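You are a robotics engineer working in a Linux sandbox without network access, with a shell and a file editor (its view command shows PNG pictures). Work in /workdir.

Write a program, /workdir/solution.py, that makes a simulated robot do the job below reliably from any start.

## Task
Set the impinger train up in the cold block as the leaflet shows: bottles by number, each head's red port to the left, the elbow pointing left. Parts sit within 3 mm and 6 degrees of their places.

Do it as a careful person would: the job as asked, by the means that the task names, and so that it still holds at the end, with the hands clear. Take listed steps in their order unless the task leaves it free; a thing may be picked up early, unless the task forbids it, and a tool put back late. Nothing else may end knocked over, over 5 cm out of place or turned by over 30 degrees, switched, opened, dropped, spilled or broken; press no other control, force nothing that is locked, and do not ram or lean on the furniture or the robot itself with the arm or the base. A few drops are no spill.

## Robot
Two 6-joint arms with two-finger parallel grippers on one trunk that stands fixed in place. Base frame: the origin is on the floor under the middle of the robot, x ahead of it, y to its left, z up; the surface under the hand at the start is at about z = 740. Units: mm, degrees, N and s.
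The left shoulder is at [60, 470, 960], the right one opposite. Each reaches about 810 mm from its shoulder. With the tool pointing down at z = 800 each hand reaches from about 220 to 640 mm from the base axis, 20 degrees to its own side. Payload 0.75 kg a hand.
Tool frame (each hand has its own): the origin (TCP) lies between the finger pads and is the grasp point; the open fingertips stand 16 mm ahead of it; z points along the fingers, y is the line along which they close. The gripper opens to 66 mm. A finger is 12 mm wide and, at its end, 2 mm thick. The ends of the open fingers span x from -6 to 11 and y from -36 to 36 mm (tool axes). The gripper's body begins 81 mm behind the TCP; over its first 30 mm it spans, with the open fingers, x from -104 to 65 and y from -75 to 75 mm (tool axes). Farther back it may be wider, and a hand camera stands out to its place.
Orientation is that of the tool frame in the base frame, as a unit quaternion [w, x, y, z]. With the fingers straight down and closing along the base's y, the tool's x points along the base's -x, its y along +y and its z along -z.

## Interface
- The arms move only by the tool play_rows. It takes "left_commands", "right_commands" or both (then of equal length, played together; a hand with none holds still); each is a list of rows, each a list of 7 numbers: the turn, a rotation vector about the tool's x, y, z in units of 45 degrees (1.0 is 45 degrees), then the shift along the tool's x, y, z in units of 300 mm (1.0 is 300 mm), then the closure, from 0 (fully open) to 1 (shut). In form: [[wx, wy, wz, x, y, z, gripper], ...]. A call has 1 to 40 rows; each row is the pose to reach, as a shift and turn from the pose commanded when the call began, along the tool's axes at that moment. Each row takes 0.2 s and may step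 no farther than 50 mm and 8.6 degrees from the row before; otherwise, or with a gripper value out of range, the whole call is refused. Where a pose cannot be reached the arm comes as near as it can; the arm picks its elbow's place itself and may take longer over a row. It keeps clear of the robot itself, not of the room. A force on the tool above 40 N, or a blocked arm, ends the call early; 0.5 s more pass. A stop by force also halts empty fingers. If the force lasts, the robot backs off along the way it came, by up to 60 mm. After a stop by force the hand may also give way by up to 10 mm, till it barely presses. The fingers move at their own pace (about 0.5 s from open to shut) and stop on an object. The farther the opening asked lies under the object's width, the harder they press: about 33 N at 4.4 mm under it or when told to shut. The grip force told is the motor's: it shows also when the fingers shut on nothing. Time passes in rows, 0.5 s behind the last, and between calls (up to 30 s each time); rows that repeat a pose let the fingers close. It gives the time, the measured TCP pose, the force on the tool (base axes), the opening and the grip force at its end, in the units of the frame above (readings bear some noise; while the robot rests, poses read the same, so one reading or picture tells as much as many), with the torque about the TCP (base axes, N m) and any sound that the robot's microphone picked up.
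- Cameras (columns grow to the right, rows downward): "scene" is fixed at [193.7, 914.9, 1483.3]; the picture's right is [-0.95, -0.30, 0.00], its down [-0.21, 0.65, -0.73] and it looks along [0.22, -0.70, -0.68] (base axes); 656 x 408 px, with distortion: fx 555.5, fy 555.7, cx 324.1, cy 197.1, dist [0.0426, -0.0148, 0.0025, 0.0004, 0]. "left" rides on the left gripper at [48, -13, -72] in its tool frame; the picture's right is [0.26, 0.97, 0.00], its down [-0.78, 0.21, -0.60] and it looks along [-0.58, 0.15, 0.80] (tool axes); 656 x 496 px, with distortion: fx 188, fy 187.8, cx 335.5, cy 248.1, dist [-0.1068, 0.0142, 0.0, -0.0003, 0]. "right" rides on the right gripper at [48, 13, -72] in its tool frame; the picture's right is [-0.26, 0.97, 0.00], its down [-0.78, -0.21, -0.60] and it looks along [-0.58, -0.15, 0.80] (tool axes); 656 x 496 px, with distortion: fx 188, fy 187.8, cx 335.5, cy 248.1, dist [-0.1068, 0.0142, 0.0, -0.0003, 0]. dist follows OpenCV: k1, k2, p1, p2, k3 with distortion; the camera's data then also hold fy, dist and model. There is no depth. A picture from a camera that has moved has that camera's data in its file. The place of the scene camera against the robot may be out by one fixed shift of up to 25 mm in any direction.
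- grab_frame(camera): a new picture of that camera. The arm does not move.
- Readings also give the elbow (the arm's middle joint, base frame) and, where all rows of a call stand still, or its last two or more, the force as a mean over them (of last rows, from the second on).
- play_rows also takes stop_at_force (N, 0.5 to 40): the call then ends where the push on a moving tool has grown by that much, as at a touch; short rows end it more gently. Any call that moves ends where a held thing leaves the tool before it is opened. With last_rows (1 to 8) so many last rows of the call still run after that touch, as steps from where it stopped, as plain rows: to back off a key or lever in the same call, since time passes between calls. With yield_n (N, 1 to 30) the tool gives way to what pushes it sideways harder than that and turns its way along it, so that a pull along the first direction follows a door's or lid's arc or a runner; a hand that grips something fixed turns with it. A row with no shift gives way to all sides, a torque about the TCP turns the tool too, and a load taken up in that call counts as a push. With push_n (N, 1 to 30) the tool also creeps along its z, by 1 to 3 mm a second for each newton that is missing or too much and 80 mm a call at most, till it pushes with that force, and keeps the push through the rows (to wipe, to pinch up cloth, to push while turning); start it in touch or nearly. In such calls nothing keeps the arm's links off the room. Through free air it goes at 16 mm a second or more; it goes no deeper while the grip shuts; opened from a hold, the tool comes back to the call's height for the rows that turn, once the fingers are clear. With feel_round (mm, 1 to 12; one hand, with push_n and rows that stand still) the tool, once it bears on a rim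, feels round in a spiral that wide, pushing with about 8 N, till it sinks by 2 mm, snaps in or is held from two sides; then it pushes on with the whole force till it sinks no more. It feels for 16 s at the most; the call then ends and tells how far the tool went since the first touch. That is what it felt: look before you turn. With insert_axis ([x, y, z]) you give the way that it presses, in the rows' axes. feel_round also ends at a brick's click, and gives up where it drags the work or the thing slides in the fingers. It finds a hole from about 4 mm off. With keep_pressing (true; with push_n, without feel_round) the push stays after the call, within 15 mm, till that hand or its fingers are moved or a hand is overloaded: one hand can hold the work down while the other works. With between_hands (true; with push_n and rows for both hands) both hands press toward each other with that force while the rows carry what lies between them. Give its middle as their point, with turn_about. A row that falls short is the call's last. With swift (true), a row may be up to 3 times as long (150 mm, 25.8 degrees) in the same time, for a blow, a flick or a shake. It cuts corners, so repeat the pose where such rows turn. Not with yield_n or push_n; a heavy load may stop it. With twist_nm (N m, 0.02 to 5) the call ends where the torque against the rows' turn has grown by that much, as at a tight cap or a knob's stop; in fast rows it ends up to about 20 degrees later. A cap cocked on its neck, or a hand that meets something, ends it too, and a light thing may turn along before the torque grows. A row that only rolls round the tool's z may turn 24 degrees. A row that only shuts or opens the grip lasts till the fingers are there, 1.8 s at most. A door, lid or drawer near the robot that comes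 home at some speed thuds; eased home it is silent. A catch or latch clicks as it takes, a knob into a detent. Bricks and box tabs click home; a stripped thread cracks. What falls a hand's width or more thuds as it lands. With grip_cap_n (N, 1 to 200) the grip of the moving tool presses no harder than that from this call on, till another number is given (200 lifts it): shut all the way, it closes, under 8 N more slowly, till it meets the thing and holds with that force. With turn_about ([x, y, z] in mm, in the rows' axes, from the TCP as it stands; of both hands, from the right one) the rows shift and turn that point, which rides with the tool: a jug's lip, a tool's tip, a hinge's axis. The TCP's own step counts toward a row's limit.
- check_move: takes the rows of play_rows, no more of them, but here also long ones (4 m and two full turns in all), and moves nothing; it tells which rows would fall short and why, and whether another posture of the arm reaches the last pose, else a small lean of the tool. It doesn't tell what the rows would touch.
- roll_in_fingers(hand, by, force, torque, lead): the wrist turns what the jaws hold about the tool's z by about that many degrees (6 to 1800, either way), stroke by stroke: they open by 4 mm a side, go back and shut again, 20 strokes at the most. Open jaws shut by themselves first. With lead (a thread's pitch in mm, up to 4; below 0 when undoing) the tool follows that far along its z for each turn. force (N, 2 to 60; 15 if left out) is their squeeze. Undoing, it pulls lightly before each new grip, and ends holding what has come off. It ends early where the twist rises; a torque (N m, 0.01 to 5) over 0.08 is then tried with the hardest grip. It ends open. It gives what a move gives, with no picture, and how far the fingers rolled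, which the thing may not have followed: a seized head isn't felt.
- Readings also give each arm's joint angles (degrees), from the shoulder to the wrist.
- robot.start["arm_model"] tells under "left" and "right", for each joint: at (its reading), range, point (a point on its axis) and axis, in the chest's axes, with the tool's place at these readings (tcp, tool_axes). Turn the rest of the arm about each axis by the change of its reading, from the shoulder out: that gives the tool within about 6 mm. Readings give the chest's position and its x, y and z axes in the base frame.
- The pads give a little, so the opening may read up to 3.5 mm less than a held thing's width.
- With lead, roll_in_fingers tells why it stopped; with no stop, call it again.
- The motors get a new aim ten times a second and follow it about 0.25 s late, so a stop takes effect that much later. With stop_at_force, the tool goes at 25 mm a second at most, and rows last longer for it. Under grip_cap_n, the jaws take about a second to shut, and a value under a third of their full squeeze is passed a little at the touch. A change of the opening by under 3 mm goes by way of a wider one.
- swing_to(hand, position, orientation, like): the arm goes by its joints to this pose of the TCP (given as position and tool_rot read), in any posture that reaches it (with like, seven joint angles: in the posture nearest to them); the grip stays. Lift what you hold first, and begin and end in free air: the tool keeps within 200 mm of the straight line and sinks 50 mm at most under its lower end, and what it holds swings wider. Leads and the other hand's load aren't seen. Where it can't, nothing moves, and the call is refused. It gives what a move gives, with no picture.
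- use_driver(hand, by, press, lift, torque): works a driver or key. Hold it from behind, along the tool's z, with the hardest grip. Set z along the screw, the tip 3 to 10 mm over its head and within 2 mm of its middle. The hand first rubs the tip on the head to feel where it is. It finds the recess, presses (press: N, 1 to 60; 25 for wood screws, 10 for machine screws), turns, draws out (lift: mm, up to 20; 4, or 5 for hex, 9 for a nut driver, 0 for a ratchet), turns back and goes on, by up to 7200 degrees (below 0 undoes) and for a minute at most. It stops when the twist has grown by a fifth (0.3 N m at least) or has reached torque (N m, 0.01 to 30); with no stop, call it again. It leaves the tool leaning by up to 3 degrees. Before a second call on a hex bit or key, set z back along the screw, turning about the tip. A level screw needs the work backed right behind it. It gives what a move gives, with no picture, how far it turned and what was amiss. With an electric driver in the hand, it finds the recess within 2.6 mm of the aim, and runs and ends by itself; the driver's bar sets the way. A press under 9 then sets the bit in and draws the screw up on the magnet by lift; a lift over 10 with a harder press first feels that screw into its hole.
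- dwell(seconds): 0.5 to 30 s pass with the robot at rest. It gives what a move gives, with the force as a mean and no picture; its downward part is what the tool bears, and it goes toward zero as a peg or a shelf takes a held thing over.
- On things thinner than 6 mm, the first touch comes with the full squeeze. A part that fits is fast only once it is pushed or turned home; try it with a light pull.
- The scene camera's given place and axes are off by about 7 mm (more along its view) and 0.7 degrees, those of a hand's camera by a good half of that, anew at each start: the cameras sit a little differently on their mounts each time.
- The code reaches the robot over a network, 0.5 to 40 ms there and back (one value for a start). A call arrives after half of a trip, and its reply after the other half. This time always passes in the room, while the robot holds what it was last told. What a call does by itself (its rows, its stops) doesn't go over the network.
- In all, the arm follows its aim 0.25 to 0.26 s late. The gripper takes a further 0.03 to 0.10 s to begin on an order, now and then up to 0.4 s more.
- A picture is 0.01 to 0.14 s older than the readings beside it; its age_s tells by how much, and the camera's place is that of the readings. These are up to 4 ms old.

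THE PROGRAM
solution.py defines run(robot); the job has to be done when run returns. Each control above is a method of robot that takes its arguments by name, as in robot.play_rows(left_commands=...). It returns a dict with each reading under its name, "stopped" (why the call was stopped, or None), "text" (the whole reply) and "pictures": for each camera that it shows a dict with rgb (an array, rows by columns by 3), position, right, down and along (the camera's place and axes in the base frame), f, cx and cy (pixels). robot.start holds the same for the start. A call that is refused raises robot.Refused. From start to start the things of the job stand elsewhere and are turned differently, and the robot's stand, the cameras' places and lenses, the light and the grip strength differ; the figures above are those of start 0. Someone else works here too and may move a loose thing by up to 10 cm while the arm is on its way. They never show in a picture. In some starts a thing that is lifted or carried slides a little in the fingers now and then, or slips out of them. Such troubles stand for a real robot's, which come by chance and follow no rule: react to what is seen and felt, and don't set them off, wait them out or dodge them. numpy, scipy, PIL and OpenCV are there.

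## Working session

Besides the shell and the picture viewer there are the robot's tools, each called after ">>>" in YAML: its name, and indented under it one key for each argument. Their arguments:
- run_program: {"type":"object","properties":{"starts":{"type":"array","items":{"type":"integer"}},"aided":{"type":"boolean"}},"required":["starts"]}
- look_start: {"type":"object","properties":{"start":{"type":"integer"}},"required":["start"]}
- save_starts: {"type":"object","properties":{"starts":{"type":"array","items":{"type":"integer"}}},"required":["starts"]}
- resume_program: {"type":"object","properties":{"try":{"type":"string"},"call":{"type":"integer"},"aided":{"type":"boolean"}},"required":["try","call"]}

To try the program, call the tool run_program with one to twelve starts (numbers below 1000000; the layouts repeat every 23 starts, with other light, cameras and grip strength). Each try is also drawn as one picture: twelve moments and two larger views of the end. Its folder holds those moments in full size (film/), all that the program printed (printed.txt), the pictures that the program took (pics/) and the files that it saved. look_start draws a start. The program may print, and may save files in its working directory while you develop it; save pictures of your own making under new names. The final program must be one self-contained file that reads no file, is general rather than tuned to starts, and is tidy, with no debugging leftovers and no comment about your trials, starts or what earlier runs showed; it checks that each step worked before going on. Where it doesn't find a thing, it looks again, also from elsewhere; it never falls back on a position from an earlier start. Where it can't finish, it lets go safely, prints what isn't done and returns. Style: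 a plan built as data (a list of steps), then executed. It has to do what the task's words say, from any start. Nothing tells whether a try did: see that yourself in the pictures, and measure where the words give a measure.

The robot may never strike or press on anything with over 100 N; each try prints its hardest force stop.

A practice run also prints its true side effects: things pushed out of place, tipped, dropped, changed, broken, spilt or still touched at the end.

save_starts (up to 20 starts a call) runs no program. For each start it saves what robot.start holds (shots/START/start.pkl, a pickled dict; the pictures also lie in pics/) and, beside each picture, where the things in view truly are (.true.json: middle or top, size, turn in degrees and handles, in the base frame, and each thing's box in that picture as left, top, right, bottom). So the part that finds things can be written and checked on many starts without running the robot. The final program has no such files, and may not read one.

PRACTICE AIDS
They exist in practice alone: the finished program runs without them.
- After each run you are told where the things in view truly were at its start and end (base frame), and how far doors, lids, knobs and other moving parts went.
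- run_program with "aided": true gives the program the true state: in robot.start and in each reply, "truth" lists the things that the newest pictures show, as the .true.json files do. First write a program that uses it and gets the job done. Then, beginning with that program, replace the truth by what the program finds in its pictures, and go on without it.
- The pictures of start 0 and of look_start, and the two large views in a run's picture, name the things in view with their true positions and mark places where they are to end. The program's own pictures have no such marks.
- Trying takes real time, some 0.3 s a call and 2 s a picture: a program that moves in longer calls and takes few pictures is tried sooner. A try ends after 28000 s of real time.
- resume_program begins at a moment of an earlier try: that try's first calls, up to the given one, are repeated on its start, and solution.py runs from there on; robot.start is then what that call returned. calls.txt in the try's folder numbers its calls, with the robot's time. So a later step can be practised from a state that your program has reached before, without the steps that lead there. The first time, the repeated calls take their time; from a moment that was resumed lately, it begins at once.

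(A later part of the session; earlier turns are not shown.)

```bash
cd /workdir && cat src/s91_planner.py
```

```text
# ---------------------------------------------------------------- planning

STAND_OFF = 65.0               # from how far back a hand comes at a thing
HANDOVER_COST = 3.0
EASY = 3.0                     # the cost up to which a pick needs no further thought
BACKDROP_X = 660.0             # beyond this stands the leaflet
HUB = (320, 330, 1100, -15, 30)
JOINT_REACH = np.array([10, 10, 8, 3, 4, 2.0])     # mm by which a degree of each joint may move the hand
SIGHT_LINE = Shape([upright(-200, -45, 6, PLAIN)])


@dataclass(eq=False)
class Leg:
    """One hand's part in carrying a thing."""
    thing: Thing
    hand: str
    grasp: Grasp
    reach: np.ndarray = None       # the tool in the thing's frame before the fingers close and square it
    way_out: np.ndarray = None     # shifts that lift the thing clear, if this hand picks it up
    offer: np.ndarray = None       # the other tool's pose, if this hand takes it over


def along(stations, step):
    """Points at most step apart on the polyline through the stations."""
    return np.vstack([stations[:1]] + [np.linspace(a, b, int(norm(b - a) / step) + 2)[1:]
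                                       for a, b in zip(stations, stations[1:])])


def alike(poses, other):
    """Whether tool poses are near another one."""
    gap = inverse(other) @ poses
    return (norm(gap[..., :3, 3], axis=-1) < 12) & (np.trace(gap, axis1=-2, axis2=-1) > 2 + 2 * np.cos(25 * RAD))


def some_best(costs, count):
    """Indices of low costs, a little shuffled so that they are not all alike."""
    order = np.argsort(costs + np.random.default_rng(0).exponential(1.0, len(costs)))[:count]
    return order[np.isfinite(costs[order])]


class Routes:
    """The ways of one thing from one hand to its seat, through up to two handovers.

    Costs are rough at first; those on the cheapest way are checked one by one till it is all checked.
    """

    def __init__(self, picks, to_seat, check_pick, pick_cost):
        legs, costs, finish = zip(*picks)
        costs, finish = np.array(costs, float), np.array(finish)
        chosen = np.union1d(some_best(costs + finish, 60), some_best(costs, 160))
        self.thing, self.hand, self.to_seat, self.check_pick = legs[0].thing, legs[0].hand, to_seat, check_pick
        self.picks, self.bare = [legs[i] for i in chosen], costs[chosen]
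        self.grasps, self.finish = [[leg.grasp for leg in self.picks]], [finish[chosen]]
        self.links, self.checked = [self.bare[None] + pick_cost], {}
        self._choose()

    def _choose(self):
        """Finds the cheapest way by the costs as they stand; one handover more counts as a hope."""
        reach, origins, ways = np.zeros(1), [], []
        for links, finish in zip(self.links, self.finish):
            total = reach[:, None] + links
            reach = total.min(0)
            origins.append(total.argmin(0))
            way = [(reach + finish).argmin()]
            for origin in origins[::-1]:
                way.insert(0, origin[way[0]])
            ways.append(((reach + finish).min(), way))
        if len(self.links) < 3:
            later = min(self.to_seat[self._hand(k)].min() + HANDOVER_COST * (k + 1 - len(self.links))
                        for k in range(len(self.links), 3))
            ways.append((reach.min() + later + 1, None))
        self.cost, self.way = min(ways, key=lambda w: w[0])

    def _hand(self, stage):
        return OTHER[self.hand] if stage % 2 else self.hand

    def _add_handover(self):
        stage, grasps = len(self.links), grasps_of(self.thing.kind)
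        finish = self.to_seat[self._hand(stage)]
        chosen = np.union1d(some_best(finish, 250), some_best(0 * grasps.flaws, 250 if stage == 1 else 0))
        takers = [grasps.all[i] for i in chosen]
        facing = angle_between(np.array([g.pose[:3, 2] for g in self.grasps[-1]])[:, None], grasps.poses[chosen, :3, 2])
        cramp = tightness(rough_gaps(self.grasps[-1], takers) - 3, 5) + grasps.risks[chosen]
        self.links.append(np.where(facing > 45, HANDOVER_COST + 1 + cramp + np.abs(facing - 120) / 100, np.inf))
        self.grasps.append(takers)
        self.finish.append(finish[chosen])

    def check(self, check_handover):
        """Returns the cheapest way's legs if all of it is checked; else checks one more piece of it."""
        legs = []
        if self.way is None:
            self._add_handover()
        for stage, (i, j) in enumerate(zip(self.way, self.way[1:])) if self.way else ():
            if (stage, i, j) not in self.checked:
                leg = self.picks[j] if stage == 0 else Leg(self.thing, self._hand(stage), self.grasps[stage][j], self.grasps[stage][j].pose)
                cost = check_handover(legs[-1], leg) if stage else self.bare[j] + self.check_pick(leg)
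                if stage and cost > self.links[stage][i, j]:
                    self.links[stage][i] += 0.1
                    self.links[stage][:, j] += 0.1
                self.links[stage][i, j], self.checked[stage, i, j] = cost, leg
                break
            legs.append(self.checked[stage, i, j])
        if self.way and len(legs) == len(self.way) - 1:
            return legs
        self._choose()
        return None


class Planner:
    """Chooses grasps, handovers and paths by reach, room and view."""

    def __init__(self, arms, belief):
        self.arms, self.belief = arms, belief
        self.failures = []         # (hand, tool pose) at which a grip or a setting in went wrong
        self.gone, self.added = (), []

    @contextlib.contextmanager
    def supposing(self, gone, added=()):
        """Plans as if some things were gone and some more bodies stood there."""
        before = self.gone, self.added
        self.gone, self.added = (*self.gone, *gone), [*self.added, *added]
        yield
        self.gone, self.added = before

    def room(self, without=(), arm=None):
        """The resting things but for some; also an arm and what it holds, if one is named."""
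        things = [t for t in self.belief.things if t not in (*without, *self.gone) and t.holder in (None, arm)]
        bodies = [(t.kind.shape, self.belief.place(t)) for t in things]
        return Room(bodies + self.added + (self.arms.bodies(arm) if arm else []))

    def _costs(self, hand, tools, widths, room, lift):
        """The costs of gripping or letting go at tool poses, and by how much to open there."""
        postures = self.belief.posture(hand, tools)
        costs = strain(postures) + 0.8 * (tools[:, 2, 0] + 0.3) ** 2 + 0.5 * (tools[:, 2, 2] + 1)
        for poses in (tools @ shift(z=-STAND_OFF), shift(z=lift) @ tools):
            costs += 0.5 * strain(self.belief.posture(hand, poses))
        costs[(over_table(PALM[hand], tools) < 0) | (over_table(finger_bulk(20), tools) < -5)] = np.inf
        costs += sum(1.5 * alike(tools, tool) for failed, tool in self.failures if failed == hand)
        spares = np.full(len(tools), WIDE)
        for width in set(widths):
            some = np.flatnonzero((widths == width) & np.isfinite(costs))
            fingers, rest = room.arm_gaps(hand, postures[some], tools[some], width + WIDE)
            cramp = tightness(fingers, 3)
            tight = np.flatnonzero((fingers < 4) & (fingers > -8) & (rest > -4))
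            narrow = 0.8 + tightness(room.finger_gaps(tools[some[tight]], width + NARROW), 3)
            spares[some[tight[narrow < cramp[tight]]]] = NARROW
            cramp[tight] = np.minimum(cramp[tight], narrow)
            costs[some] += cramp + tightness(rest, 7)
        return costs, spares

    def placing(self, hand, grasp, kind, seats, room):
        """The cheapest of some seats for a thing in this grasp: its cost, its index and the opening."""
        widths = np.full(len(seats), grasp.hold.width)
        costs, spares = self._costs(hand, seats @ grasp.pose, widths, room, kind.way_in[0][1])
        best = costs.argmin()
        return costs[best] + grasp.hold.flaw, best, min(grasp.hold.width + spares[best], OPENING)

    def resting_place(self, leg):
        """A free spot on the table for what a hand holds: the tool's pose there and the opening."""
        shape, room, grasp = leg.thing.kind.shape, self.room(), leg.grasp
        spots = np.array([(x, y * SIDE[leg.hand], TABLE) for x in range(330, 600, 40) for y in range(40, 580, 40)])
        free = KDTree(room.points[COARSE][:, :2]).query(spots[:, :2])[0]
        crowding = 8 * np.exp((shape.size - free) / 30) + ((norm((spots - SHOULDER[leg.hand])[:, :2], axis=1) - 410) / 90) ** 2
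        rests = [rest for rest in leg.thing.kind.rests if leg.thing.kind is not HEAD or rest[2, 2] < 0.5]
        turned = (spin(2, np.arange(0, 360, 20))[:, None] @ np.array(rests) @ shift(*-shape.middle)).reshape(-1, 4, 4)
        turned = shifts(np.outer(2 - over_table(shape, turned), Z)) @ shift(z=-TABLE) @ turned
        tools = turned @ grasp.pose
        low = np.minimum(over_table(PALM[leg.hand], tools) - 8, over_table(finger_bulk(round(grasp.opening)), tools)) + TABLE
        drops = np.tile(np.maximum(-low, 0), 12)
        some = np.argsort(crowding)[:12]
        tools = shifts(np.outer(drops, Z)) @ (shifts(spots[some])[:, None] @ tools).reshape(-1, 4, 4)
        costs, spares = self._costs(leg.hand, tools, np.full(len(tools), grasp.hold.width), room, 60)
        best = np.argmin(costs + drops / 3 + np.repeat(crowding[some], len(turned)))
        if not np.isfinite(costs[best]):
            raise Trouble(f"found no spot for the {leg.thing.kind.name}")
        return tools[best], min(grasp.hold.width + spares[best], OPENING)

    def _ways_out(self, thing, room):
        """Ways to lift a thing clear of its neighbours, with their costs, the best first."""
        pose, shape = thing.pose, thing.kind.shape
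        if pose[2, 2] > 0.95 and pose[2, 3] > TABLE + 40:
            return [(0, np.array([x * pose[:3, 0] + z * Z for x, z in thing.kind.way_in[::-1]]))]
        rated = []
        for reach, heading in [(0, 0), *itertools.product((20, 45, 80), range(0, 360, 30))]:
            aside = reach * spin(2, heading)[:3, 0]
            if aside[0] > 1 and moved(pose, shape.middle)[0] + aside[0] + shape.size > BACKDROP_X:
                continue
            low = np.array([0 * Z, 5 * Z, aside + 5 * Z]) if reach else np.zeros((1, 3))
            rising = aside + np.outer(np.arange(13, 150, 7), Z)
            first, gaps = (room.gap(shape, shifts(points) @ pose) for points in (along(low, 7), rising))
            top = max([6, *np.flatnonzero(gaps[:-1] < 12) + 1])
            cost = max(0, min(first[0], 1) - min(first.min(), gaps.min()) - 1)
            cost += 0.5 * tightness(gaps.min() + max(0, 8 - first[0]), 3) + (reach + rising[top, 2]) / 150
            rated.append((cost, np.vstack([low[1:], rising[top]])))
            if not reach and cost < 1.0:
                break
        return sorted(rated, key=lambda r: r[0])[:6]

    def _pick_up(self, leg, ways, room):
        """Checks the way in to a grasp and gives the leg its way out. Returns what they cost."""
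        hand, thing, hold = leg.hand, leg.thing, leg.grasp.hold
        tool = thing.pose @ leg.reach
        before, after = room.gap(thing.kind.shape, np.array([thing.pose, tool @ inverse(leg.grasp.pose)]))
        if after < min(before - 1.5, 2):
            return np.inf

        def cost_of(tools, opening):
            postures = self.belief.posture(hand, tools)
            if joint_room(postures).min() < 0:
                return np.inf
            gaps = np.minimum(*room.arm_gaps(hand, postures, tools, opening))
            return max(0, min(gaps[0], 4) - gaps.min() - 0.5)

        costs = [cost + cost_of(shifts(along(np.vstack([0 * Z, way]), 15)) @ tool, hold.width) for cost, way in ways]
        leg.way_out = ways[int(np.argmin(costs))][1]
        return min(costs) + cost_of(tool @ shifts(np.outer(np.linspace(0, -STAND_OFF, 6), Z)), leg.grasp.opening)

    def picks(self, thing, hand, room):
        """The ways on the grid of grasps for a hand to grip a resting thing: legs, costs, and places on the grid."""
        grasps = grasps_of(thing.kind)
        costs, spares = self._costs(hand, thing.pose @ grasps.poses, grasps.widths, room, 55)
        costs += grasps.risks
        return [(Leg(thing, hand, Grasp(grasps.poses[i], grasps.all[i].hold, spares[i]), grasps.poses[i]), costs[i], i)
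                for i in np.flatnonzero(np.isfinite(costs))]

    def odd_picks(self, thing, hand, room):
        """Legs and costs off the grid, for a thing that is hard to get at; the fingers may close askew on it."""
        grasps, rng, found = grasps_of(thing.kind), np.random.default_rng(0), []
        itself = Room([(thing.kind.shape, np.eye(4))])
        loose = over_table(thing.kind.shape, thing.pose[None])[0] < 5 and (thing.kind is ICE_PACK or thing.pose[2, 2] < 0.5)
        parents = [(grasp.hold, grasp.pose) for grasp in grasps.all] * (12000 // len(grasps.all))
        for spread in (15, 8, 5, 3):
            holds, poses = zip(*parents)
            reaches, squared, costs = askew(holds, np.array(poses), spread, rng, thing.pose[2, :3] * loose)
            costs += strain(self.belief.posture(hand, thing.pose @ reaches))
            some = some_best(np.where(over_table(PALM[hand], thing.pose @ reaches) > 0, costs, np.inf), 500)
            skews = angle_between(reaches[some, :3, 1], squared[some, :3, 1])
            widths = np.minimum([holds[i].width for i in some] + 6 * np.round(skews / 8), OPENING - NARROW)
            prices, spares = self._costs(hand, thing.pose @ reaches[some], widths, room, 55)
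            for k in np.argsort(prices + costs[some])[:60]:
                i = some[k]
                grasp = Grasp(squared[i], holds[i], widths[k] + spares[k] - holds[i].width)
                if np.isfinite(prices[k]) and clear_of(itself, grasp, reaches[i]):
                    found.append((Leg(thing, hand, grasp, reaches[i]), prices[k] + costs[i] + 0.5 + holds[i].risk))
            found = sorted(found, key=lambda f: f[1])[:40]
            parents = [(leg.grasp.hold, leg.reach) for leg, _ in found[:20]] * 15
            if not parents:
                break
        return found

    def _handover(self, giver, leg, room):
        """Checks that a leg's hand can take a thing over, and gives the leg its offer. Returns what that costs."""
        given, taken = giver.grasp, leg.grasp
        other = Room([(finger_bulk(round(given.hold.width + spare)), given.pose) for spare in (0, WIDE)]
                     + [(PALM[giver.hand], given.pose)])
        fingers = min(other.gap(finger_bulk(round(taken.hold.width + spare)), taken.pose @ shifts(np.outer((0, -15), Z))).min()
                      for spare in (0, WIDE))
        palm = other.gap(PALM[leg.hand], taken.pose[None], COARSE)[0]
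        if min(fingers, palm) < 2:
            return np.inf
        cost, leg.offer = self._offer(giver, taken, room)
        return HANDOVER_COST + cost + tightness(fingers, 4) + tightness(palm, 9) + taken.hold.risk

    def _offer(self, leg, grasp, room):
        """The best pose in which to hold a thing out for the other hand's grasp, and its cost."""
        giver, taker = leg.hand, OTHER[leg.hand]
        parts = OFFERS[giver] @ inverse(leg.grasp.pose)
        tools = {giver: OFFERS[giver], taker: parts @ grasp.pose}
        postures = {hand: self.belief.posture(hand, tools[hand]) for hand in HANDS}
        costs = strain(self.belief.posture(taker, tools[taker] @ shift(z=-STAND_OFF)))
        for hand in HANDS:
            costs += strain(postures[hand]) + np.nan_to_num(np.abs(postures[hand][:, [3, 5]]).sum(1)) / 500
            costs += 0.5 * np.maximum(tools[hand][:, 2, 2] + 0.2, 0) + np.maximum(tools[hand][:, 1, 2] * SIDE[hand], 0)
        for i in np.argsort(costs)[:8]:
            if not np.isfinite(costs[i]):
                break
            elbows = {hand: link_frames(hand, postures[hand][i])[2] for hand in HANDS}
            gaps = [room.gap(leg.thing.kind.shape, parts[i:i + 1], COARSE)]
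            for hand in HANDS:
                gaps += room.arm_gaps(hand, postures[hand][i:i + 1], tools[hand][i:i + 1], OPENING)
                other = Room([(FOREARM, elbows[OTHER[hand]])])
                gaps += [other.gap(PALM[hand], tools[hand][i:i + 1], COARSE), other.gap(FOREARM, elbows[hand][None], COARSE)]
            if np.min(gaps) >= FAR:
                return costs[i], tools[giver][i]
        return np.inf, None

    def route(self, things, seat, held=None):
        """The cost and the legs of the cheapest way for one of the things, or for that of the held leg.

        It leads to the seat; with no seat it ends once the thing is lifted. The cost is infinite if there is none.
        """
        kind, grasps = things[0].kind, grasps_of(things[0].kind)
        room, routes = self.room(things if len(things) == 1 else ()), []
        to_seat = {hand: 0 * grasps.flaws if seat is None else (
            self._costs(hand, seat @ grasps.poses, grasps.widths, room, kind.way_in[0][1])[0] + grasps.flaws
        )[grasps.twins].min(0) for hand in HANDS}

        def finish(leg):
            return 0 if seat is None else self.placing(leg.hand, leg.grasp, kind, seat @ spin(2, kind.turns), room)[0]

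        if held:
            routes.append(Routes([(held, 0, finish(held))], to_seat, lambda leg: 0, 0))
        for thing in () if held else things:
            around = self.room([thing])
            ways = self._ways_out(thing, around)
            check = functools.partial(self._pick_up, ways=ways, room=around)
            picks = {hand: [(leg, cost, to_seat[hand][i]) for leg, cost, i in self.picks(thing, hand, around)] for hand in HANDS}
            if min([cost for hand in HANDS for _, cost, _ in picks[hand]], default=np.inf) > EASY:
                for hand in HANDS:
                    picks[hand] += [(leg, cost, finish(leg)) for leg, cost in self.odd_picks(thing, hand, around)]
            routes += [Routes(picks[hand], to_seat, check, ways[0][0] + 0.2) for hand in HANDS if picks[hand]]
        for _ in range(300 if routes else 0):
            best = min(routes, key=lambda r: r.cost)
            if not np.isfinite(best.cost):
                break
            legs = best.check(functools.partial(self._handover, room=room))
            if legs:
                return best.cost, legs
        return np.inf, []

    def path(self, hand, goal):
        """Postures that take an arm and its load to a posture, clear of the things and the other arm."""
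        start, room = self.belief.reading[hand], self.room(arm=OTHER[hand])
        load = [t for t in self.belief.things if t.holder == hand]
        lifted, hub = np.array([0, -1, 0, 0, 0, 0]), self.belief.posture(hand, own_side(hand, *HUB))
        options = [[goal]] + [[start + a * lifted, goal + b * lifted, goal]
                              for a, b in ((6, 6), (0, 12), (12, 0), (13, 13), (6, 22), (22, 6), (22, 22), (32, 32))]
        options += [[start + a * lifted, hub, goal + a * lifted, goal] for a in (0, 10, 25)]
        asides = self.belief.posture(hand, shifts(50 * spin(2, np.arange(0, 360, 45))[:, :3, 0]) @ self.belief.tool(hand))
        options += [[q, q + 15 * lifted, goal + 15 * lifted, goal] for q in asides[joint_room(asides) > 0]]
        best = None
        for option in options:
            postures = along(np.array([start] + option) * JOINT_REACH, 25) / JOINT_REACH
            tools = self.belief.tool(hand, postures)
            gaps = [*room.arm_gaps(hand, postures, tools, self.arms.width[hand])]
            gaps += [np.minimum(room.gap(t.kind.shape, tools @ t.pose, COARSE), over_table(t.kind.shape, tools @ t.pose))
                     for t in load]
            gaps = np.min(gaps, 0)
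            ends = [gaps[k] - 2 + 0.25 * norm(tools[:, :3, 3] - tools[k, :3, 3], axis=1) for k in (0, -1)]
            lack = (np.minimum(22, np.minimum(*ends)) - gaps).max()
            if best is None or lack < best[0]:
                best = lack, gaps.min(), option
            if lack <= 0:
                break
        if best[0] > 8 and best[1] < 3:
            raise Trouble(f"found no clear path for the {hand} arm")
        return best[2]

    def viewpoints(self, point, count, hands, holder):
        """(hand, posture) from which the cameras see a point closely, from directions well apart."""
        looks = np.array([spin(2, heading) @ spin(1, -pitch) @ POINTING_DOWN @ spin(2, roll)
                          for heading in range(0, 360, 30) for pitch in (10, 25, 40) + (65, 90) * bool(holder) for roll in range(0, 360, 60)])
        room, options = self.room(arm=holder), []
        for hand, distance in itertools.product(hands, (200, 260)):
            tools = shift(*point) @ looks @ shift(-58, 13 * SIDE[hand], 72 - distance)
            postures = self.belief.posture(hand, tools)
            costs = strain(postures) + distance / 100 + np.nan_to_num(np.abs(postures[:, [3, 5]]).sum(1)) / 300
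            options += [(costs[i], hand, postures[i], tools[i]) for i in np.flatnonzero(np.isfinite(costs))]
        chosen, sights = [], []
        while options and len(chosen) < count:
            crowding = [sum(3 * np.exp(-angle_between(tool[:3, 2], s) / 20) for s in sights) for *_, tool in options]
            _, hand, q, tool = options.pop(int(np.argmin([o[0] + c for o, c in zip(options, crowding)])))
            hidden = room.gap(SIGHT_LINE, shift(*(point - tool[:3, 3])) @ tool[None], COARSE)[0] < 0
            if not hidden and np.min(room.arm_gaps(hand, q[None], tool[None], OPENING)) > 20:
                chosen.append((hand, q))
                sights.append(tool[:3, 2])
        return sorted(chosen, key=lambda c: c[0])
```

```bash
cd /workdir && cat src/s4_models.py src/s92_plan.py src/s90_room.py src/dev_job.py src/dev_rec.py
```

```text
# ---------------------------------------------------------------- the parts and the hands

X, Y, Z = np.eye(3)
WELLS = [((i - 1.5) * 70, -22.0) for i in range(4)]
SLOTS = [(-70.0, 34.0), (70.0, 34.0)]
BLOCK_FLOOR, BLOCK_TOP = 10.0, 47.0
BOTTLE_HEIGHT, CAP_HEIGHT, PORT_X, STEM_LENGTH = 100.0, 14.0, 12.0, 82.0
RACK_TOP, BAND = 93.0, (59.8, 81.8)
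HOVER = 6.0
UPRIGHT, ON_SIDE = np.eye(4), spin(0, 90)
LOW = (6, 13, 21, 30, 40, 50, 62)


@dataclass(eq=False)
class Hold:
    """A spot to pinch: a round one across its axis from any side, a flat one along its axis."""
    point: tuple
    axis: np.ndarray
    width: float
    depth: float = 6.0         # tool z at which the point comes to lie
    round: bool = True
    flaw: float = 0.0          # how much worse it is than the best spot for setting the part in
    risk: float = 0.0          # and for merely carrying it


@dataclass(eq=False)
class Kind:
    name: str
    shape: Shape
    keys: tuple                # the colours by which it is sought
    heights: tuple             # at which they are sought above the table
    count: int = 1
    rests: tuple = (UPRIGHT,)
    holds: tuple = ()
    turns: tuple = (0,)        # turns about z that leave it the same
    way_in: tuple = ()         # stations (x, z) above its seat; it engages HOVER below the last
    push: float = 0.0          # with which it goes home


def bottle(name, colour):
    shape = Shape([upright(0, BOTTLE_HEIGHT, 21.17, GLASS), upright(*BAND, 21.2, colour)])
    holds = [Hold((0, 0, z), Z, 42, 3, flaw=flaw) for z, flaw in ((86, 0), (68, 0.3), (42, 9))]
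    return Kind(name, shape, (colour,), (25, 40, 55, 65, 75), 1, (UPRIGHT, ON_SIDE), holds, range(0, 360, 15), [(0, 62), (0, 43)])


def bevelled(half, bevel):
    boxes = [box(*[(-h, h) for h in np.array(half) - bevel * (1 - axis)], GREY)[0] for axis in (X, Y, Z)]
    return np.vstack(boxes) + half[2] * Z


def socket(x, colour):
    return upright(0, 18.8, 7.7, colour, x)


BLOCK = Kind("cold block", Shape(
    [rod((*well, 5), (*well, BLOCK_TOP), 24.8, WHITE, "tube") for well in WELLS],
    [box((-150, 150), (-60, 60), (3.8, 9.3), BLUE), box((-150, 150), (-60, 13.5), (3.8, 44.7), BLUE),
     box((-145, 145), (-60.8, -59), (9, 42), PLAIN)]
    + [box((x - 55.5, x + 55.5), (y - 15.4, y + 15.4), (5, 45.4), BLUE) for x, y in SLOTS], 4.0), (BLUE,), (40,))
RACK = Kind("rack", Shape(hulls=[
    box((-148, 148), (-30, 30), (RACK_TOP - 1, RACK_TOP - 0.5), PALE),
    box((-148, 148), (-30, 30), (RACK_TOP - 5, RACK_TOP - 1), GREY), box((-148, 148), (-30, 30), (0, 6), PLAIN)]
    + [box((143 * s, 148 * s), (-30, 30), (0, RACK_TOP - 1), GREY) for s in (-1, 1)], spacing=5.0),
    (), (RACK_TOP,))
PEGS = [(x, y) for x in (-70, 0, 70) for y in (-23, 23)] + [(140 * s, y * s) for s in (-1, 1) for y in (0, 20)]
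BOARD = Kind("peg board", Shape(
    [upright(8, 21, 4, PLAIN, *peg) for peg in PEGS],
    [box((-165, 165), (-45, 45), (7.5, 8), PALE), box((-165, 165), (-45, 45), (0, 7.5), GREY)], 5.0), (), (8,))
BOTTLES = [bottle(f"bottle {i + 1}", colour) for i, colour in enumerate((RED, YELLOW, GREEN, PURPLE))]
ICE_PACK = Kind(
    "ice pack", Shape(hulls=[(bevelled((50, 9.9, 37.5), 1.7), CYAN)], spacing=3.0), (CYAN,), (12, 38, 50), 2,
    (UPRIGHT, ON_SIDE, spin(1, 90)),
    [Hold((x, 0, z), Y, 20, 2, False, abs(x) / 40 + 9 * (z < 50)) for x in (-34, -17, 0, 17, 34) for z in (35, 58)]
    + [Hold((x, 0, 63), Y, 20, 8, False, 2) for x in (-40, 40)],
    (0, 180), [(0, 62), (0, 41.5)])
HEAD = Kind(
    "head", Shape([upright(0, CAP_HEIGHT, 21.8, WHITE), upright(-10.2, 0, 17.3, WHITE),
                   upright(-STEM_LENGTH + 1, -10, 2.9, WHITE, -9.2)]
                  + [upright(CAP_HEIGHT, CAP_HEIGHT + height, radius, colour, x) for height, radius in ((11, 4.05), (12, 3.1))
                     for x, colour in ((-PORT_X, RED), (PORT_X, BLUE))], spacing=1.5),
    (RED, BLUE), LOW + (RACK_TOP + 20, 130), 4, (UPRIGHT, *(spin(1, 82) @ spin(2, np.arange(0, 360, 30)))),
    [Hold((0, 0, 10), Z, 44, 10), Hold((0, 0, 22), X, 32.2, 10, False, 3.5)]
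    + [Hold((x, 0, 23), Z, 8.2, 10.5, flaw=3.5, risk=0.5) for x in (-PORT_X, PORT_X)]
    + [Hold((-9.2, 0, z), Z, 6, 9, flaw=9, risk=1) for z in (-26, -45)]
    + [Hold((0, y, 2), Z, 24, 11, False, 99, 4) for y in (-12, 12)],
    way_in=[(5, 100), (5, 86), (2, 34), (0, 16)], push=8)
BRIDGE = Kind(
    "bridge", Shape([socket(x, YELLOW) for x in (-23, 23)] + pipe(
        [(23, 0, 18.8)] + arc(12.1, 30.7, 10.9, 0, 90) + arc(-12.1, 30.7, 10.9, 90, 180) + [(-23, 0, 18.8)],
        5.75, YELLOW), spacing=1.5), (YELLOW,), LOW, 3, (UPRIGHT, ON_SIDE),
    [Hold((0, 0, 41.6), X, 11.5)] + [Hold((x, 0, 41.6), Y, 11.5, 8, False, 0.5) for x in (-9, 9)]
    + [Hold((x, 0, 36), Y, 11.5, 8, False, 2) for x in (-21, 21)]
    + [Hold((x, 0, 11), Z, 15.3, 9, flaw=2.5) for x in (-23, 23)],
    (0, 180), [(0, 36), (0, 18)], 12)
ELBOW = Kind(
    "elbow", Shape([socket(0, RED), rod((-5.5, 0, 31.8), (-11.7, 0, 31.8), 5.25, RED),
                    rod((-6.4, 0, 31.8), (-26.4, 0, 31.8), 3.35, RED)]
                   + pipe([(0, 0, 18.8)] + arc(-6.4, 25.4, 6.4, 0, 90), 5.25, RED), spacing=1.5),
    (RED,), LOW, 1, (UPRIGHT, ON_SIDE, spin(0, -90)),
    [Hold((0, 0, 12), Z, 15.3, 9), Hold((-2.5, 0, 30), Y, 10.5, 9, False, 0.2),
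     Hold((-20, 0, 31.8), X, 6.7, 9, flaw=3)],
    way_in=[(0, 36), (0, 18)], push=10)
DRYER = Kind(
    "drying tube", Shape([upright(0, 22.1, 8, BLUE), upright(22.1, 61.8, 10.9, ORANGE),
                          upright(61.8, 66.5, 11.3, BLUE), upright(66.5, 79.2, 3.45, BLUE)], spacing=1.5),
    (ORANGE,), LOW, 1, (UPRIGHT, ON_SIDE),
    [Hold((0, 0, 33), Z, 22, 6), Hold((0, 0, 54), Z, 22, 6, flaw=0.2), Hold((0, 0, 11), Z, 16, 9, flaw=1),
     Hold((0, 0, 74), Z, 6.9, 9, flaw=3)],
    range(0, 360, 15), [(0, 36), (0, 18)], 10)
PARTS = BOTTLES + [ICE_PACK, DRYER, ELBOW, BRIDGE, HEAD]

OPENING = 66.0
PAD_X = 3.0


def wedge(sections, side, opening, colour):
    """A piece of one finger from cross-sections (z, xs, ys), with y counted from the pad."""
    return np.array([(x, side * (y + opening / 2), z) for z, xs, ys in sections for x in xs for y in ys]), colour


@functools.lru_cache(maxsize=8)
def finger_looks(opening):
    """The fingers as their own camera sees them."""
    tip = (13.9, (-0.9, 9.0), (-0.4, 1.1)), (-16, (-10.5, 15.1), (2.1, 14.5))
    shank = (-12, (-10, 15), (1.3, 14)), (-40, (-19, 21), (3, 30)), (-66, (-24, 26), (3, 34))
    return Shape(hulls=[wedge(piece, side, opening, colour) for side in (-1, 1)
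                        for piece, colour in ((tip, BLACK), (shank, PLAIN))], spacing=1.5)


@functools.lru_cache(maxsize=None)
def finger_bulk(opening):
    """The room that the fingers take up at a whole number of mm of opening."""
    finger = (15.5, (-2.5, 8.5), (0, 2)), (-48, (-23, 25), (0, 28)), (-78, (-24, 26), (0, 28))
    return Shape(hulls=[wedge(finger, side, opening, PLAIN) for side in (-1, 1)])


# The gripper's rail, camera, motor and wrist, a little larger than they are.
PALM = {hand: Shape(hulls=[box(*extent, PLAIN) for extent in (
    ((-26, 26), (-79, 79), (-104, -75)), ((20, 69), (-13 * side - 17, -13 * side + 17), (-98, -66)),
    ((-127, -20), (-34, 34), (-135, -80)), ((-49, 30), (-39, 39), (-235, -100)))]) for hand, side in SIDE.items()}
FOREARM = Shape([upright(-30, 300, 42, PLAIN)])


# ---------------------------------------------------------------- the plan

@dataclass(eq=False)
class Step:
    """A part goes onto its anchors, each a point on the block or on the part of an earlier step."""
    title: str
    kind: Kind
    anchors: list
    thing: Thing = None        # the part that has been set there
    done: bool = False


def build_plan():
    red_port, blue_port = (-PORT_X, 0, CAP_HEIGHT), (PORT_X, 0, CAP_HEIGHT)
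    packs = [Step(f"ice pack into slot {i + 1}", ICE_PACK, [(None, (*slot, BLOCK_FLOOR))]) for i, slot in enumerate(SLOTS)]
    bottles = [Step(f"bottle {i + 1} into well {i + 1}", kind, [(None, (*well, BLOCK_FLOOR))])
               for i, (kind, well) in enumerate(zip(BOTTLES, WELLS))]
    heads = [Step(f"head onto bottle {i + 1}", HEAD, [(below, (0, 0, BOTTLE_HEIGHT))]) for i, below in enumerate(bottles)]
    bridges = [Step(f"bridge from head {i + 1} to head {i + 2}", BRIDGE, [(heads[i], blue_port), (heads[i + 1], red_port)])
               for i in range(3)]
    return packs + bottles + heads + bridges + [Step("elbow onto head 1", ELBOW, [(heads[0], red_port)]),
                                                Step("drying tube onto head 4", DRYER, [(heads[3], blue_port)])]


def seat_of(step, block):
    """The pose that a step's part is to have: on its anchors, in line with them or with the block."""
    points = np.array([moved((below.thing if below else block).pose, np.array(point)) for below, point in step.anchors])
    line = points[-1] - points[0] if len(points) > 1 else block.pose[:3, 0]
    return shift(*points.mean(0)) @ spin(2, np.degrees(np.arctan2(line[1], line[0])))


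def nominal_seat(step, block):
    """The same by the block alone, as if every part below it sat perfectly."""
    points = [moved(nominal_seat(below, block) if below else block.pose, np.array(point)) for below, point in step.anchors]
    return shift(*np.mean(points, 0) - block.pose[:3, 3]) @ block.pose


# ---------------------------------------------------------------- room to move

FINE, COARSE, FAR = 3.0, 8.0, 25.0


class Room:
    """Obstacles as points on their skins. Gaps to them count up to FAR."""

    def __init__(self, bodies):
        self.points = {spacing: np.vstack([np.zeros((0, 3))] + [
            moved(pose, shape.skin(spacing if shape.size < 120 or spacing == COARSE else 5.0)[0])
            for shape, pose in bodies]) for spacing in (FINE, COARSE)}

    def gap(self, shape, poses, spacing=FINE):
        """The least distance from the shape to the obstacles, for each of its poses."""
        points, gaps = self.points[spacing], np.full(len(poses), FAR)
        if len(poses):
            centres = moved(poses, shape.middle[None])[:, 0]
            reach, half = shape.size + FAR, shape.high - shape.middle + FAR
            points = points[((points > centres.min(0) - reach) & (points < centres.max(0) + reach)).all(1)]
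            for i, pose in enumerate(inverse(poses)):
                local = moved(pose, points)
                beyond = np.abs(local - shape.middle) > half
                near = local[~(beyond[:, 0] | beyond[:, 1] | beyond[:, 2])]
                if len(near):
                    gaps[i] = min(FAR, shape.distance(near).min())
        return gaps

    def finger_gaps(self, tools, opening):
        fingers = finger_bulk(round(opening))
        return np.minimum(self.gap(fingers, tools), over_table(fingers, tools) + 4)

    def arm_gaps(self, hand, postures, tools, opening):
        """The fingers' gaps and those of the rest of the arm, the table included."""
        rest = [self.gap(PALM[hand], tools, COARSE), over_table(PALM[hand], tools), off_base(hand, tools),
                self.gap(FOREARM, link_frames(hand, postures)[2], COARSE)]
        return self.finger_gaps(tools, opening), np.min(rest, 0)


def over_table(shape, poses):
    points = shape.skin(COARSE)[0] if shape.rods else np.vstack([corners for corners, _ in shape.hulls])
    return (poses[:, 2, :3] @ points.T).min(1) + poses[:, 2, 3] - TABLE


def off_base(hand, tools):
    """How far a hand keeps from the foot of its own arm."""
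    points = moved(tools, PALM[hand].skin(40.0)[0]) - SHOULDER[hand]
    return np.maximum(norm(points[..., :2], axis=-1) - 125, points[..., 2] - 70).min(1)


def strain(postures):
    """The cost of coming near the joints' limits."""
    room = joint_room(postures)
    return np.where(room < 1, np.inf, 3 * np.maximum(1 - room / 18, 0) ** 2)


def tightness(gaps, scale):
    """The cost of a gap to an obstacle."""
    return np.where(gaps < -4, np.inf, 4 * np.exp(-np.maximum(gaps, -4) / scale))


# ---------------------------------------------------------------- grasps

SQUEEZE = 1.1                  # how far closed fingers may seem to reach into what they hold
WIDE, NARROW = 14.0, 7.0       # by how much the fingers open beyond the width of what they take


@dataclass(eq=False)
class Grasp:
    pose: np.ndarray           # of the tool in the thing's frame
    hold: Hold
    spare: float = WIDE

    @property
    def opening(self):
        return min(self.hold.width + self.spare, OPENING)


class Grasps:
    """All ways in which a hand can hold a kind of thing."""

    def __init__(self, kind):
        self.all, skin = [], Room([(kind.shape, np.eye(4))])
        for hold in kind.holds:
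            frame = shift(*hold.point)
            frame[:3, :3] = frame_along(hold.axis)
            closings = spin(2, np.arange(0, 360, 15)) if hold.round else spin(0, (90, -90))
            poses = (frame @ closings)[:, None] @ spin(1, np.arange(0, 360, 15)) @ shift(-PAD_X, 0, -hold.depth)
            poses = poses.reshape(-1, 4, 4)
            poses = poses[skin.gap(finger_bulk(round(hold.width)), poses) > -SQUEEZE]
            poses = poses[skin.gap(finger_bulk(round(hold.width + NARROW)), poses @ shift(z=-12)) > 1.5]
            poses = poses[np.minimum(*(skin.gap(PALM[hand], poses, COARSE) for hand in HANDS)) > 3]
            self.all += [Grasp(pose, hold) for pose in poses]
        self.poses = np.array([grasp.pose for grasp in self.all])
        self.widths = np.array([grasp.hold.width for grasp in self.all])
        self.flaws = np.array([grasp.hold.flaw for grasp in self.all])
        self.risks = np.array([grasp.hold.risk for grasp in self.all])
        tree = KDTree(self.poses.reshape(-1, 16))
        matches = [tree.query((spin(2, turn) @ self.poses).reshape(-1, 16)) for turn in kind.turns]
        self.twins = np.array([np.where(miss < 0.01, twin, np.arange(len(twin))) for miss, twin in matches])


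def squaring(holds, closing):
    """The turns (rotation vectors) that bring closing lines square to holds, all in the thing's frame."""
    axes, rounds = np.array([h.axis for h in holds]), np.array([h.round for h in holds])
    along_axis = (closing * axes).sum(1, keepdims=True) * axes
    square = np.where(rounds[:, None], closing - along_axis, along_axis)
    return unit(np.cross(closing, square)) * angle_between(closing, square)[:, None]


def askew(holds, poses, spread, rng, plumb):
    """Tool poses at holds, turned at random from the given ones.

    Returns them, what they become as the closing fingers square the thing, and their costs.
    A thing turns most readily about the plumb line, if that is given.
    """
    points, depths = np.array([h.point for h in holds]), np.array([h.depth for h in holds])
    slips = np.c_[rng.uniform(-3, 3, len(holds)), 0 * depths, rng.uniform(0, 1, len(holds)) ** 2 * (12 - depths)]
    turned = poses @ poses_of(np.c_[0 * slips, rng.normal(0, spread, slips.shape)])
    turned[:, :3, 3] = 0
    skews = squaring(holds, turned[:, :3, 1])
    swivel = np.abs(skews @ plumb)
    tilt = np.sqrt(np.maximum((skews ** 2).sum(1) - swivel ** 2, 0))
    turned = turned @ shifts(-slips - np.c_[0 * depths + PAD_X, 0 * depths, depths])
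    costs = np.where((swivel < 45) & (tilt < 20), swivel / 15 + (tilt / 9) ** 2 + norm(slips, axis=1) / 8, np.inf)
    return shifts(points) @ turned, shifts(points) @ poses_of(np.c_[0 * skews, skews]) @ turned, costs


def clear_of(itself, grasp, reach):
    """Whether a hand comes at a grasp without touching the thing, and then has it between the pads alone."""
    coming = reach @ shifts(np.outer((0, -12), Z))
    return (itself.gap(finger_bulk(round(grasp.opening)), coming).min() > 1.5
            and itself.gap(finger_bulk(round(grasp.hold.width)), grasp.pose[None])[0] > -SQUEEZE
            and min(itself.gap(PALM[hand], reach[None], COARSE)[0] for hand in HANDS) > 3)


# Balls (x, y, z, radius) that roughly fill a finger, with y counted from its pad, and the rest of a hand.
FINGER_BALLS = np.array([(3, 2, 11, 4), (3, 4, 0, 7), (2, 7, -14, 10), (1, 10, -30, 14), (1, 14, -52, 19)], float)
PALM_BALLS = np.array([(0, -55, -86, 24), (0, 0, -86, 24), (0, 55, -86, 24), (48, 0, -82, 21), (-50, 0, -107, 30),
                       (-97, 0, -107, 30), (-10, 0, -140, 38)], float)


def hand_balls(grasps):
    """Centres, in the thing's frame, and radii of the balls that fill the hand in each grasp."""
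    finger = FINGER_BALLS + np.array([(0, (g.hold.width + NARROW) / 2, 0, 0) for g in grasps])[:, None]
    balls = np.concatenate([finger, finger * (1, -1, 1, 1), np.tile(PALM_BALLS, (len(grasps), 1, 1))], 1)
    return moved(np.array([g.pose for g in grasps]), balls[..., :3]).astype(np.float32), balls[0, :, 3].astype(np.float32)


def rough_gaps(givers, takers):
    """About how far apart two hands are on one thing, for every pair of their grasps."""
    (first, radii), (second, _) = hand_balls(givers), hand_balls(takers)
    gaps = np.full((len(givers), len(takers)), FAR, np.float32)
    for i, j in itertools.product(range(len(radii)), repeat=2):
        square = (first[:, i] ** 2).sum(1)[:, None] + (second[:, j] ** 2).sum(1) - 2 * first[:, i] @ second[:, j].T
        gaps = np.minimum(gaps, np.sqrt(np.abs(square)) - radii[i] - radii[j])
    return gaps


@functools.lru_cache(maxsize=None)
def grasps_of(kind):
    return grasps_of(BOTTLES[0]) if kind in BOTTLES[1:] else Grasps(kind)


def offers(hand):
    """Tool poses in which a hand may hold a thing out to the other one."""
    places = (330, 0, 1000), (310, 90, 1010), (400, 0, 1060), (310, -90, 1010)
    poses = np.array([own_side(hand, *place, heading, pitch, roll) for place in places for heading in (-45, -70, -95)
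                      for pitch in (15, 40, 65, 90) for roll in range(0, 360, 30)])
    return poses[joint_room(posture(hand, poses)) > 12]


OFFERS = {hand: offers(hand) for hand in HANDS}


class Spy:
    """wraps methods to keep a diary"""
    def __init__(self, robot, job):
        self.robot, self.job, self.looks, self.f = robot, job, [], open('diary.txt', 'w', buffering=1)
        self.states = []
        B, A, E, P = job.belief, job.arms, job.eyes, job.planner
        for obj, names in ((job, 'do survey search pick_up hand_over set_in push_home lose recover put_down inspect confirm accept hemmed_in take'), (A, 'trim press shut line swing sink feel relax'), (P, 'route path'), (E, 'look track shoot find_all')):
            for n in names.split():
                if hasattr(obj, n): setattr(obj, n, self.wrap(n, getattr(obj, n)))
    def say(self, *a): print('%6.1f #%d' % (self.robot.last['t'], len(self.robot.log) - 1), *a, file=self.f)
    def wrap(self, name, fn):
        pre, post = getattr(self, 'pre_' + name, None), getattr(self, 'post_' + name, None)
        def call(*a, **k):
            if pre: pre(*a, **k)
            try: r = fn(*a, **k)
            except Trouble as e:
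                if name in ('route', 'path', 'line', 'press', 'trim', 'shut', 'do', 'put_down', 'recover'): self.say('TROUBLE in', name, e)
                raise
            if post: post(r, *a, **k)
            return r
        return call
    def pre_do(self, step): self.say('=====', step.title, 'cpu %.0f' % time.process_time())
    def pre_search(self, kinds, *a): self.say('search', [k.name for k in kinds if self.job.eyes.lacking(k)])
    def post_find_all(self, r, *a): self.say('lacking', [k.name for k in PARTS + [RACK, BOARD] if self.job.eyes.lacking(k)])
    def pre_lose(self, t): self.say('LOSE', t.kind.name)
    def pre_swing(self, h, q): self.say('swing', h)
    def pre_confirm(self, t, *a): self.say('confirm', t.kind.name)
    def pre_put_down(self): self.say('put_down')
    def post_hemmed_in(self, r, t):
        if r: self.say('hemmed in', t.kind.name, t.pose[:3, 3].round())
    def pre_route(self, things, seat, held=None):
        if self.job.planner.gone: return
        J, B = self.job, self.job.belief; ix = lambda t: B.things.index(t) if t in B.things else None
        self.states.append(dict(i=len(self.robot.log) - 1, things=[(t.kind.name, t.pose, t.holder) for t in B.things], errors=copy.deepcopy(B.errors), reading=dict(B.reading), width=dict(J.arms.width), steps=[ix(s.thing) for s in J.plan], args=([ix(t) for t in things], seat), held=held and (held.hand, held.grasp.pose, held.grasp.hold.point)))
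    def post_route(self, r, *a):
        cost, legs = r
        if self.job.planner.gone: return
        if not legs: return self.say('route NONE')
        d = lambda l: '%s h%d o%.0f' % (l.hand, ([tuple(h.point) == tuple(l.grasp.hold.point) for h in l.thing.kind.holds] + [True]).index(True), l.grasp.opening)
        P = self.job.belief.place(legs[0].thing); l = legs[0]
        self.say('route %.1f' % cost, ' > '.join(map(d, legs)), *(() if l.thing.holder else (P[:3, 3].round(), 'tilt %.0f pitch %.0f skew %.0f' % (angle_between(P[:3, 2], Z), angle_between((P @ l.reach)[:3, 2], -Z), angle_between(l.reach[:3, 1], l.grasp.pose[:3, 1])), l.way_out[-1].round())))
    def pre_trim(self, hand, pose, focus, *a): self.n0, self.m0 = len(self.robot.log), self.job.arms.miss(hand, pose, focus)
    def post_trim(self, r, hand, pose, focus, *a):
        m = self.job.arms.miss(hand, pose, focus); self.say('  trim', len(self.robot.log) - self.n0, self.m0[:3].round(1), '->', m[:3].round(1), '%.1f deg' % norm(m[3:]))
    def post_shut(self, r, hand, w): self.say('  shut', w, self.job.arms.width[hand])
    def pre_push_home(self, hand, thing, home, *a): self.home = hand, home, thing.pose[:3, 3]; self.say('  push_home pitch %.0f q' % angle_between(home[:3, 2], -Z), self.job.belief.reading[hand].round())
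    def post_push_home(self, *a): self.home = None
    def contact(self, what):
        if getattr(self, 'home', None): self.say('   ', what, self.job.arms.miss(*self.home).round(1), 'F', self.robot.last[self.home[0] + '_contact_force'], [l for l in self.robot.last['text'].split('\n') if 'sound' in l or 'click' in l] or '')
    def post_line(self, *a, **k): self.contact('line')
    def post_press(self, r, hand, force, *a): self.contact('press %g' % force)
    def post_sink(self, *a): self.contact('sink')
    def post_swing(self, *a): self.contact('swing')
    def post_feel(self, *a):
        self.contact('feel'); self.say('      ', [l for l in self.robot.last['text'].split('\n') if not l.startswith(('left', 'right', 'chest', 't:'))])
    def post_shoot(self, view, hand):
        self.view, self.fits = view, []
    def pre_track(self, view, thing, *a): self.before = inverse(view.pose) @ self.job.belief.place(thing)
    def post_track(self, r, view, thing, *a):
        f = self.job.eyes.last_fit
        if f is not None and view is self.view:
            a, b = self.before, inverse(view.pose) @ self.job.belief.place(thing); m = thing.kind.shape.middle
            self.fits.append((thing, r, f.support, f.expected, norm(moved(a, m) - moved(b, m)), difference(thing.kind, a, b)[1]))
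    def post_look(self, r, hand, watched=()):
        B = self.job.belief
        self.say('  look', ' '.join('%s%s:%s%.2f/%d(%.1f,%.1f)' % ('*' * bool(t.holder), t.kind.name[:3] + t.kind.name[-1], {True: '', False: 'NO', None: '?'}[v], s, n, d, a) for t, v, s, n, d, a in self.fits if t.holder or t in watched or t.kind is BLOCK or v is False))
        self.looks.append((len(self.robot.log) - 1, hand, self.view.pose, self.view.grey, [(t.kind.name, B.place(t)) for t in B.things], B.tool(hand)))
    def post_set_in(self, r, step):
        if step.thing:
            g = twist_of(inverse(seat_of(step, self.job.block)) @ step.thing.pose)
            self.say('  SEAT', g[:3].round(1), '%.1f deg' % difference(step.kind, step.thing.pose, seat_of(step, self.job.block))[1])
    def save(self): pickle.dump(self.looks, open('looks.pkl', 'wb')); pickle.dump(self.states, open('states.pkl', 'wb'))


def run(robot):
    robot = Recorder(robot)
    job = Job(robot, build_plan()); spy = Spy(robot, job)
    job.ATTEMPTS = 4
    try: job.run()
    except (Trouble, TimeoutError) as e: print('END', e)
    finally: robot.save(); spy.save(); print('t', robot.last['t'], 'cpu %.0f' % time.process_time())


# ======================= development only
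import pickle, time, os
np.set_printoptions(suppress=True, precision=2, linewidth=170)


class Recorder:
    def __init__(self, robot):
        self._r, self.start, self.Refused, self.log, self.last, self.truth = robot, robot.start, robot.Refused, [], dict(robot.start), {}
        self.keep('start', {}, robot.start)

    def keep(self, name, k, r):
        s = {a: b for a, b in r.items() if a != 'pictures'}
        s['pictures'] = {c: {a: b for a, b in p.items() if a != 'rgb'} for c, p in (r.get('pictures') or {}).items()}
        self.last.update(s); self.log.append((name, k, s))

    def __getattr__(self, name):
        def call(**k):
            if self.last['t'] > 2300: raise TimeoutError('dev time limit')
            try: r = getattr(self._r, name)(**k)
            except self.Refused as e:
                self.log.append((name, k, {'refused': str(e)})); raise
            self.keep(name, k, r); return r
        return call

    def save(self): pickle.dump(self.log, open('log.pkl', 'wb'))
```

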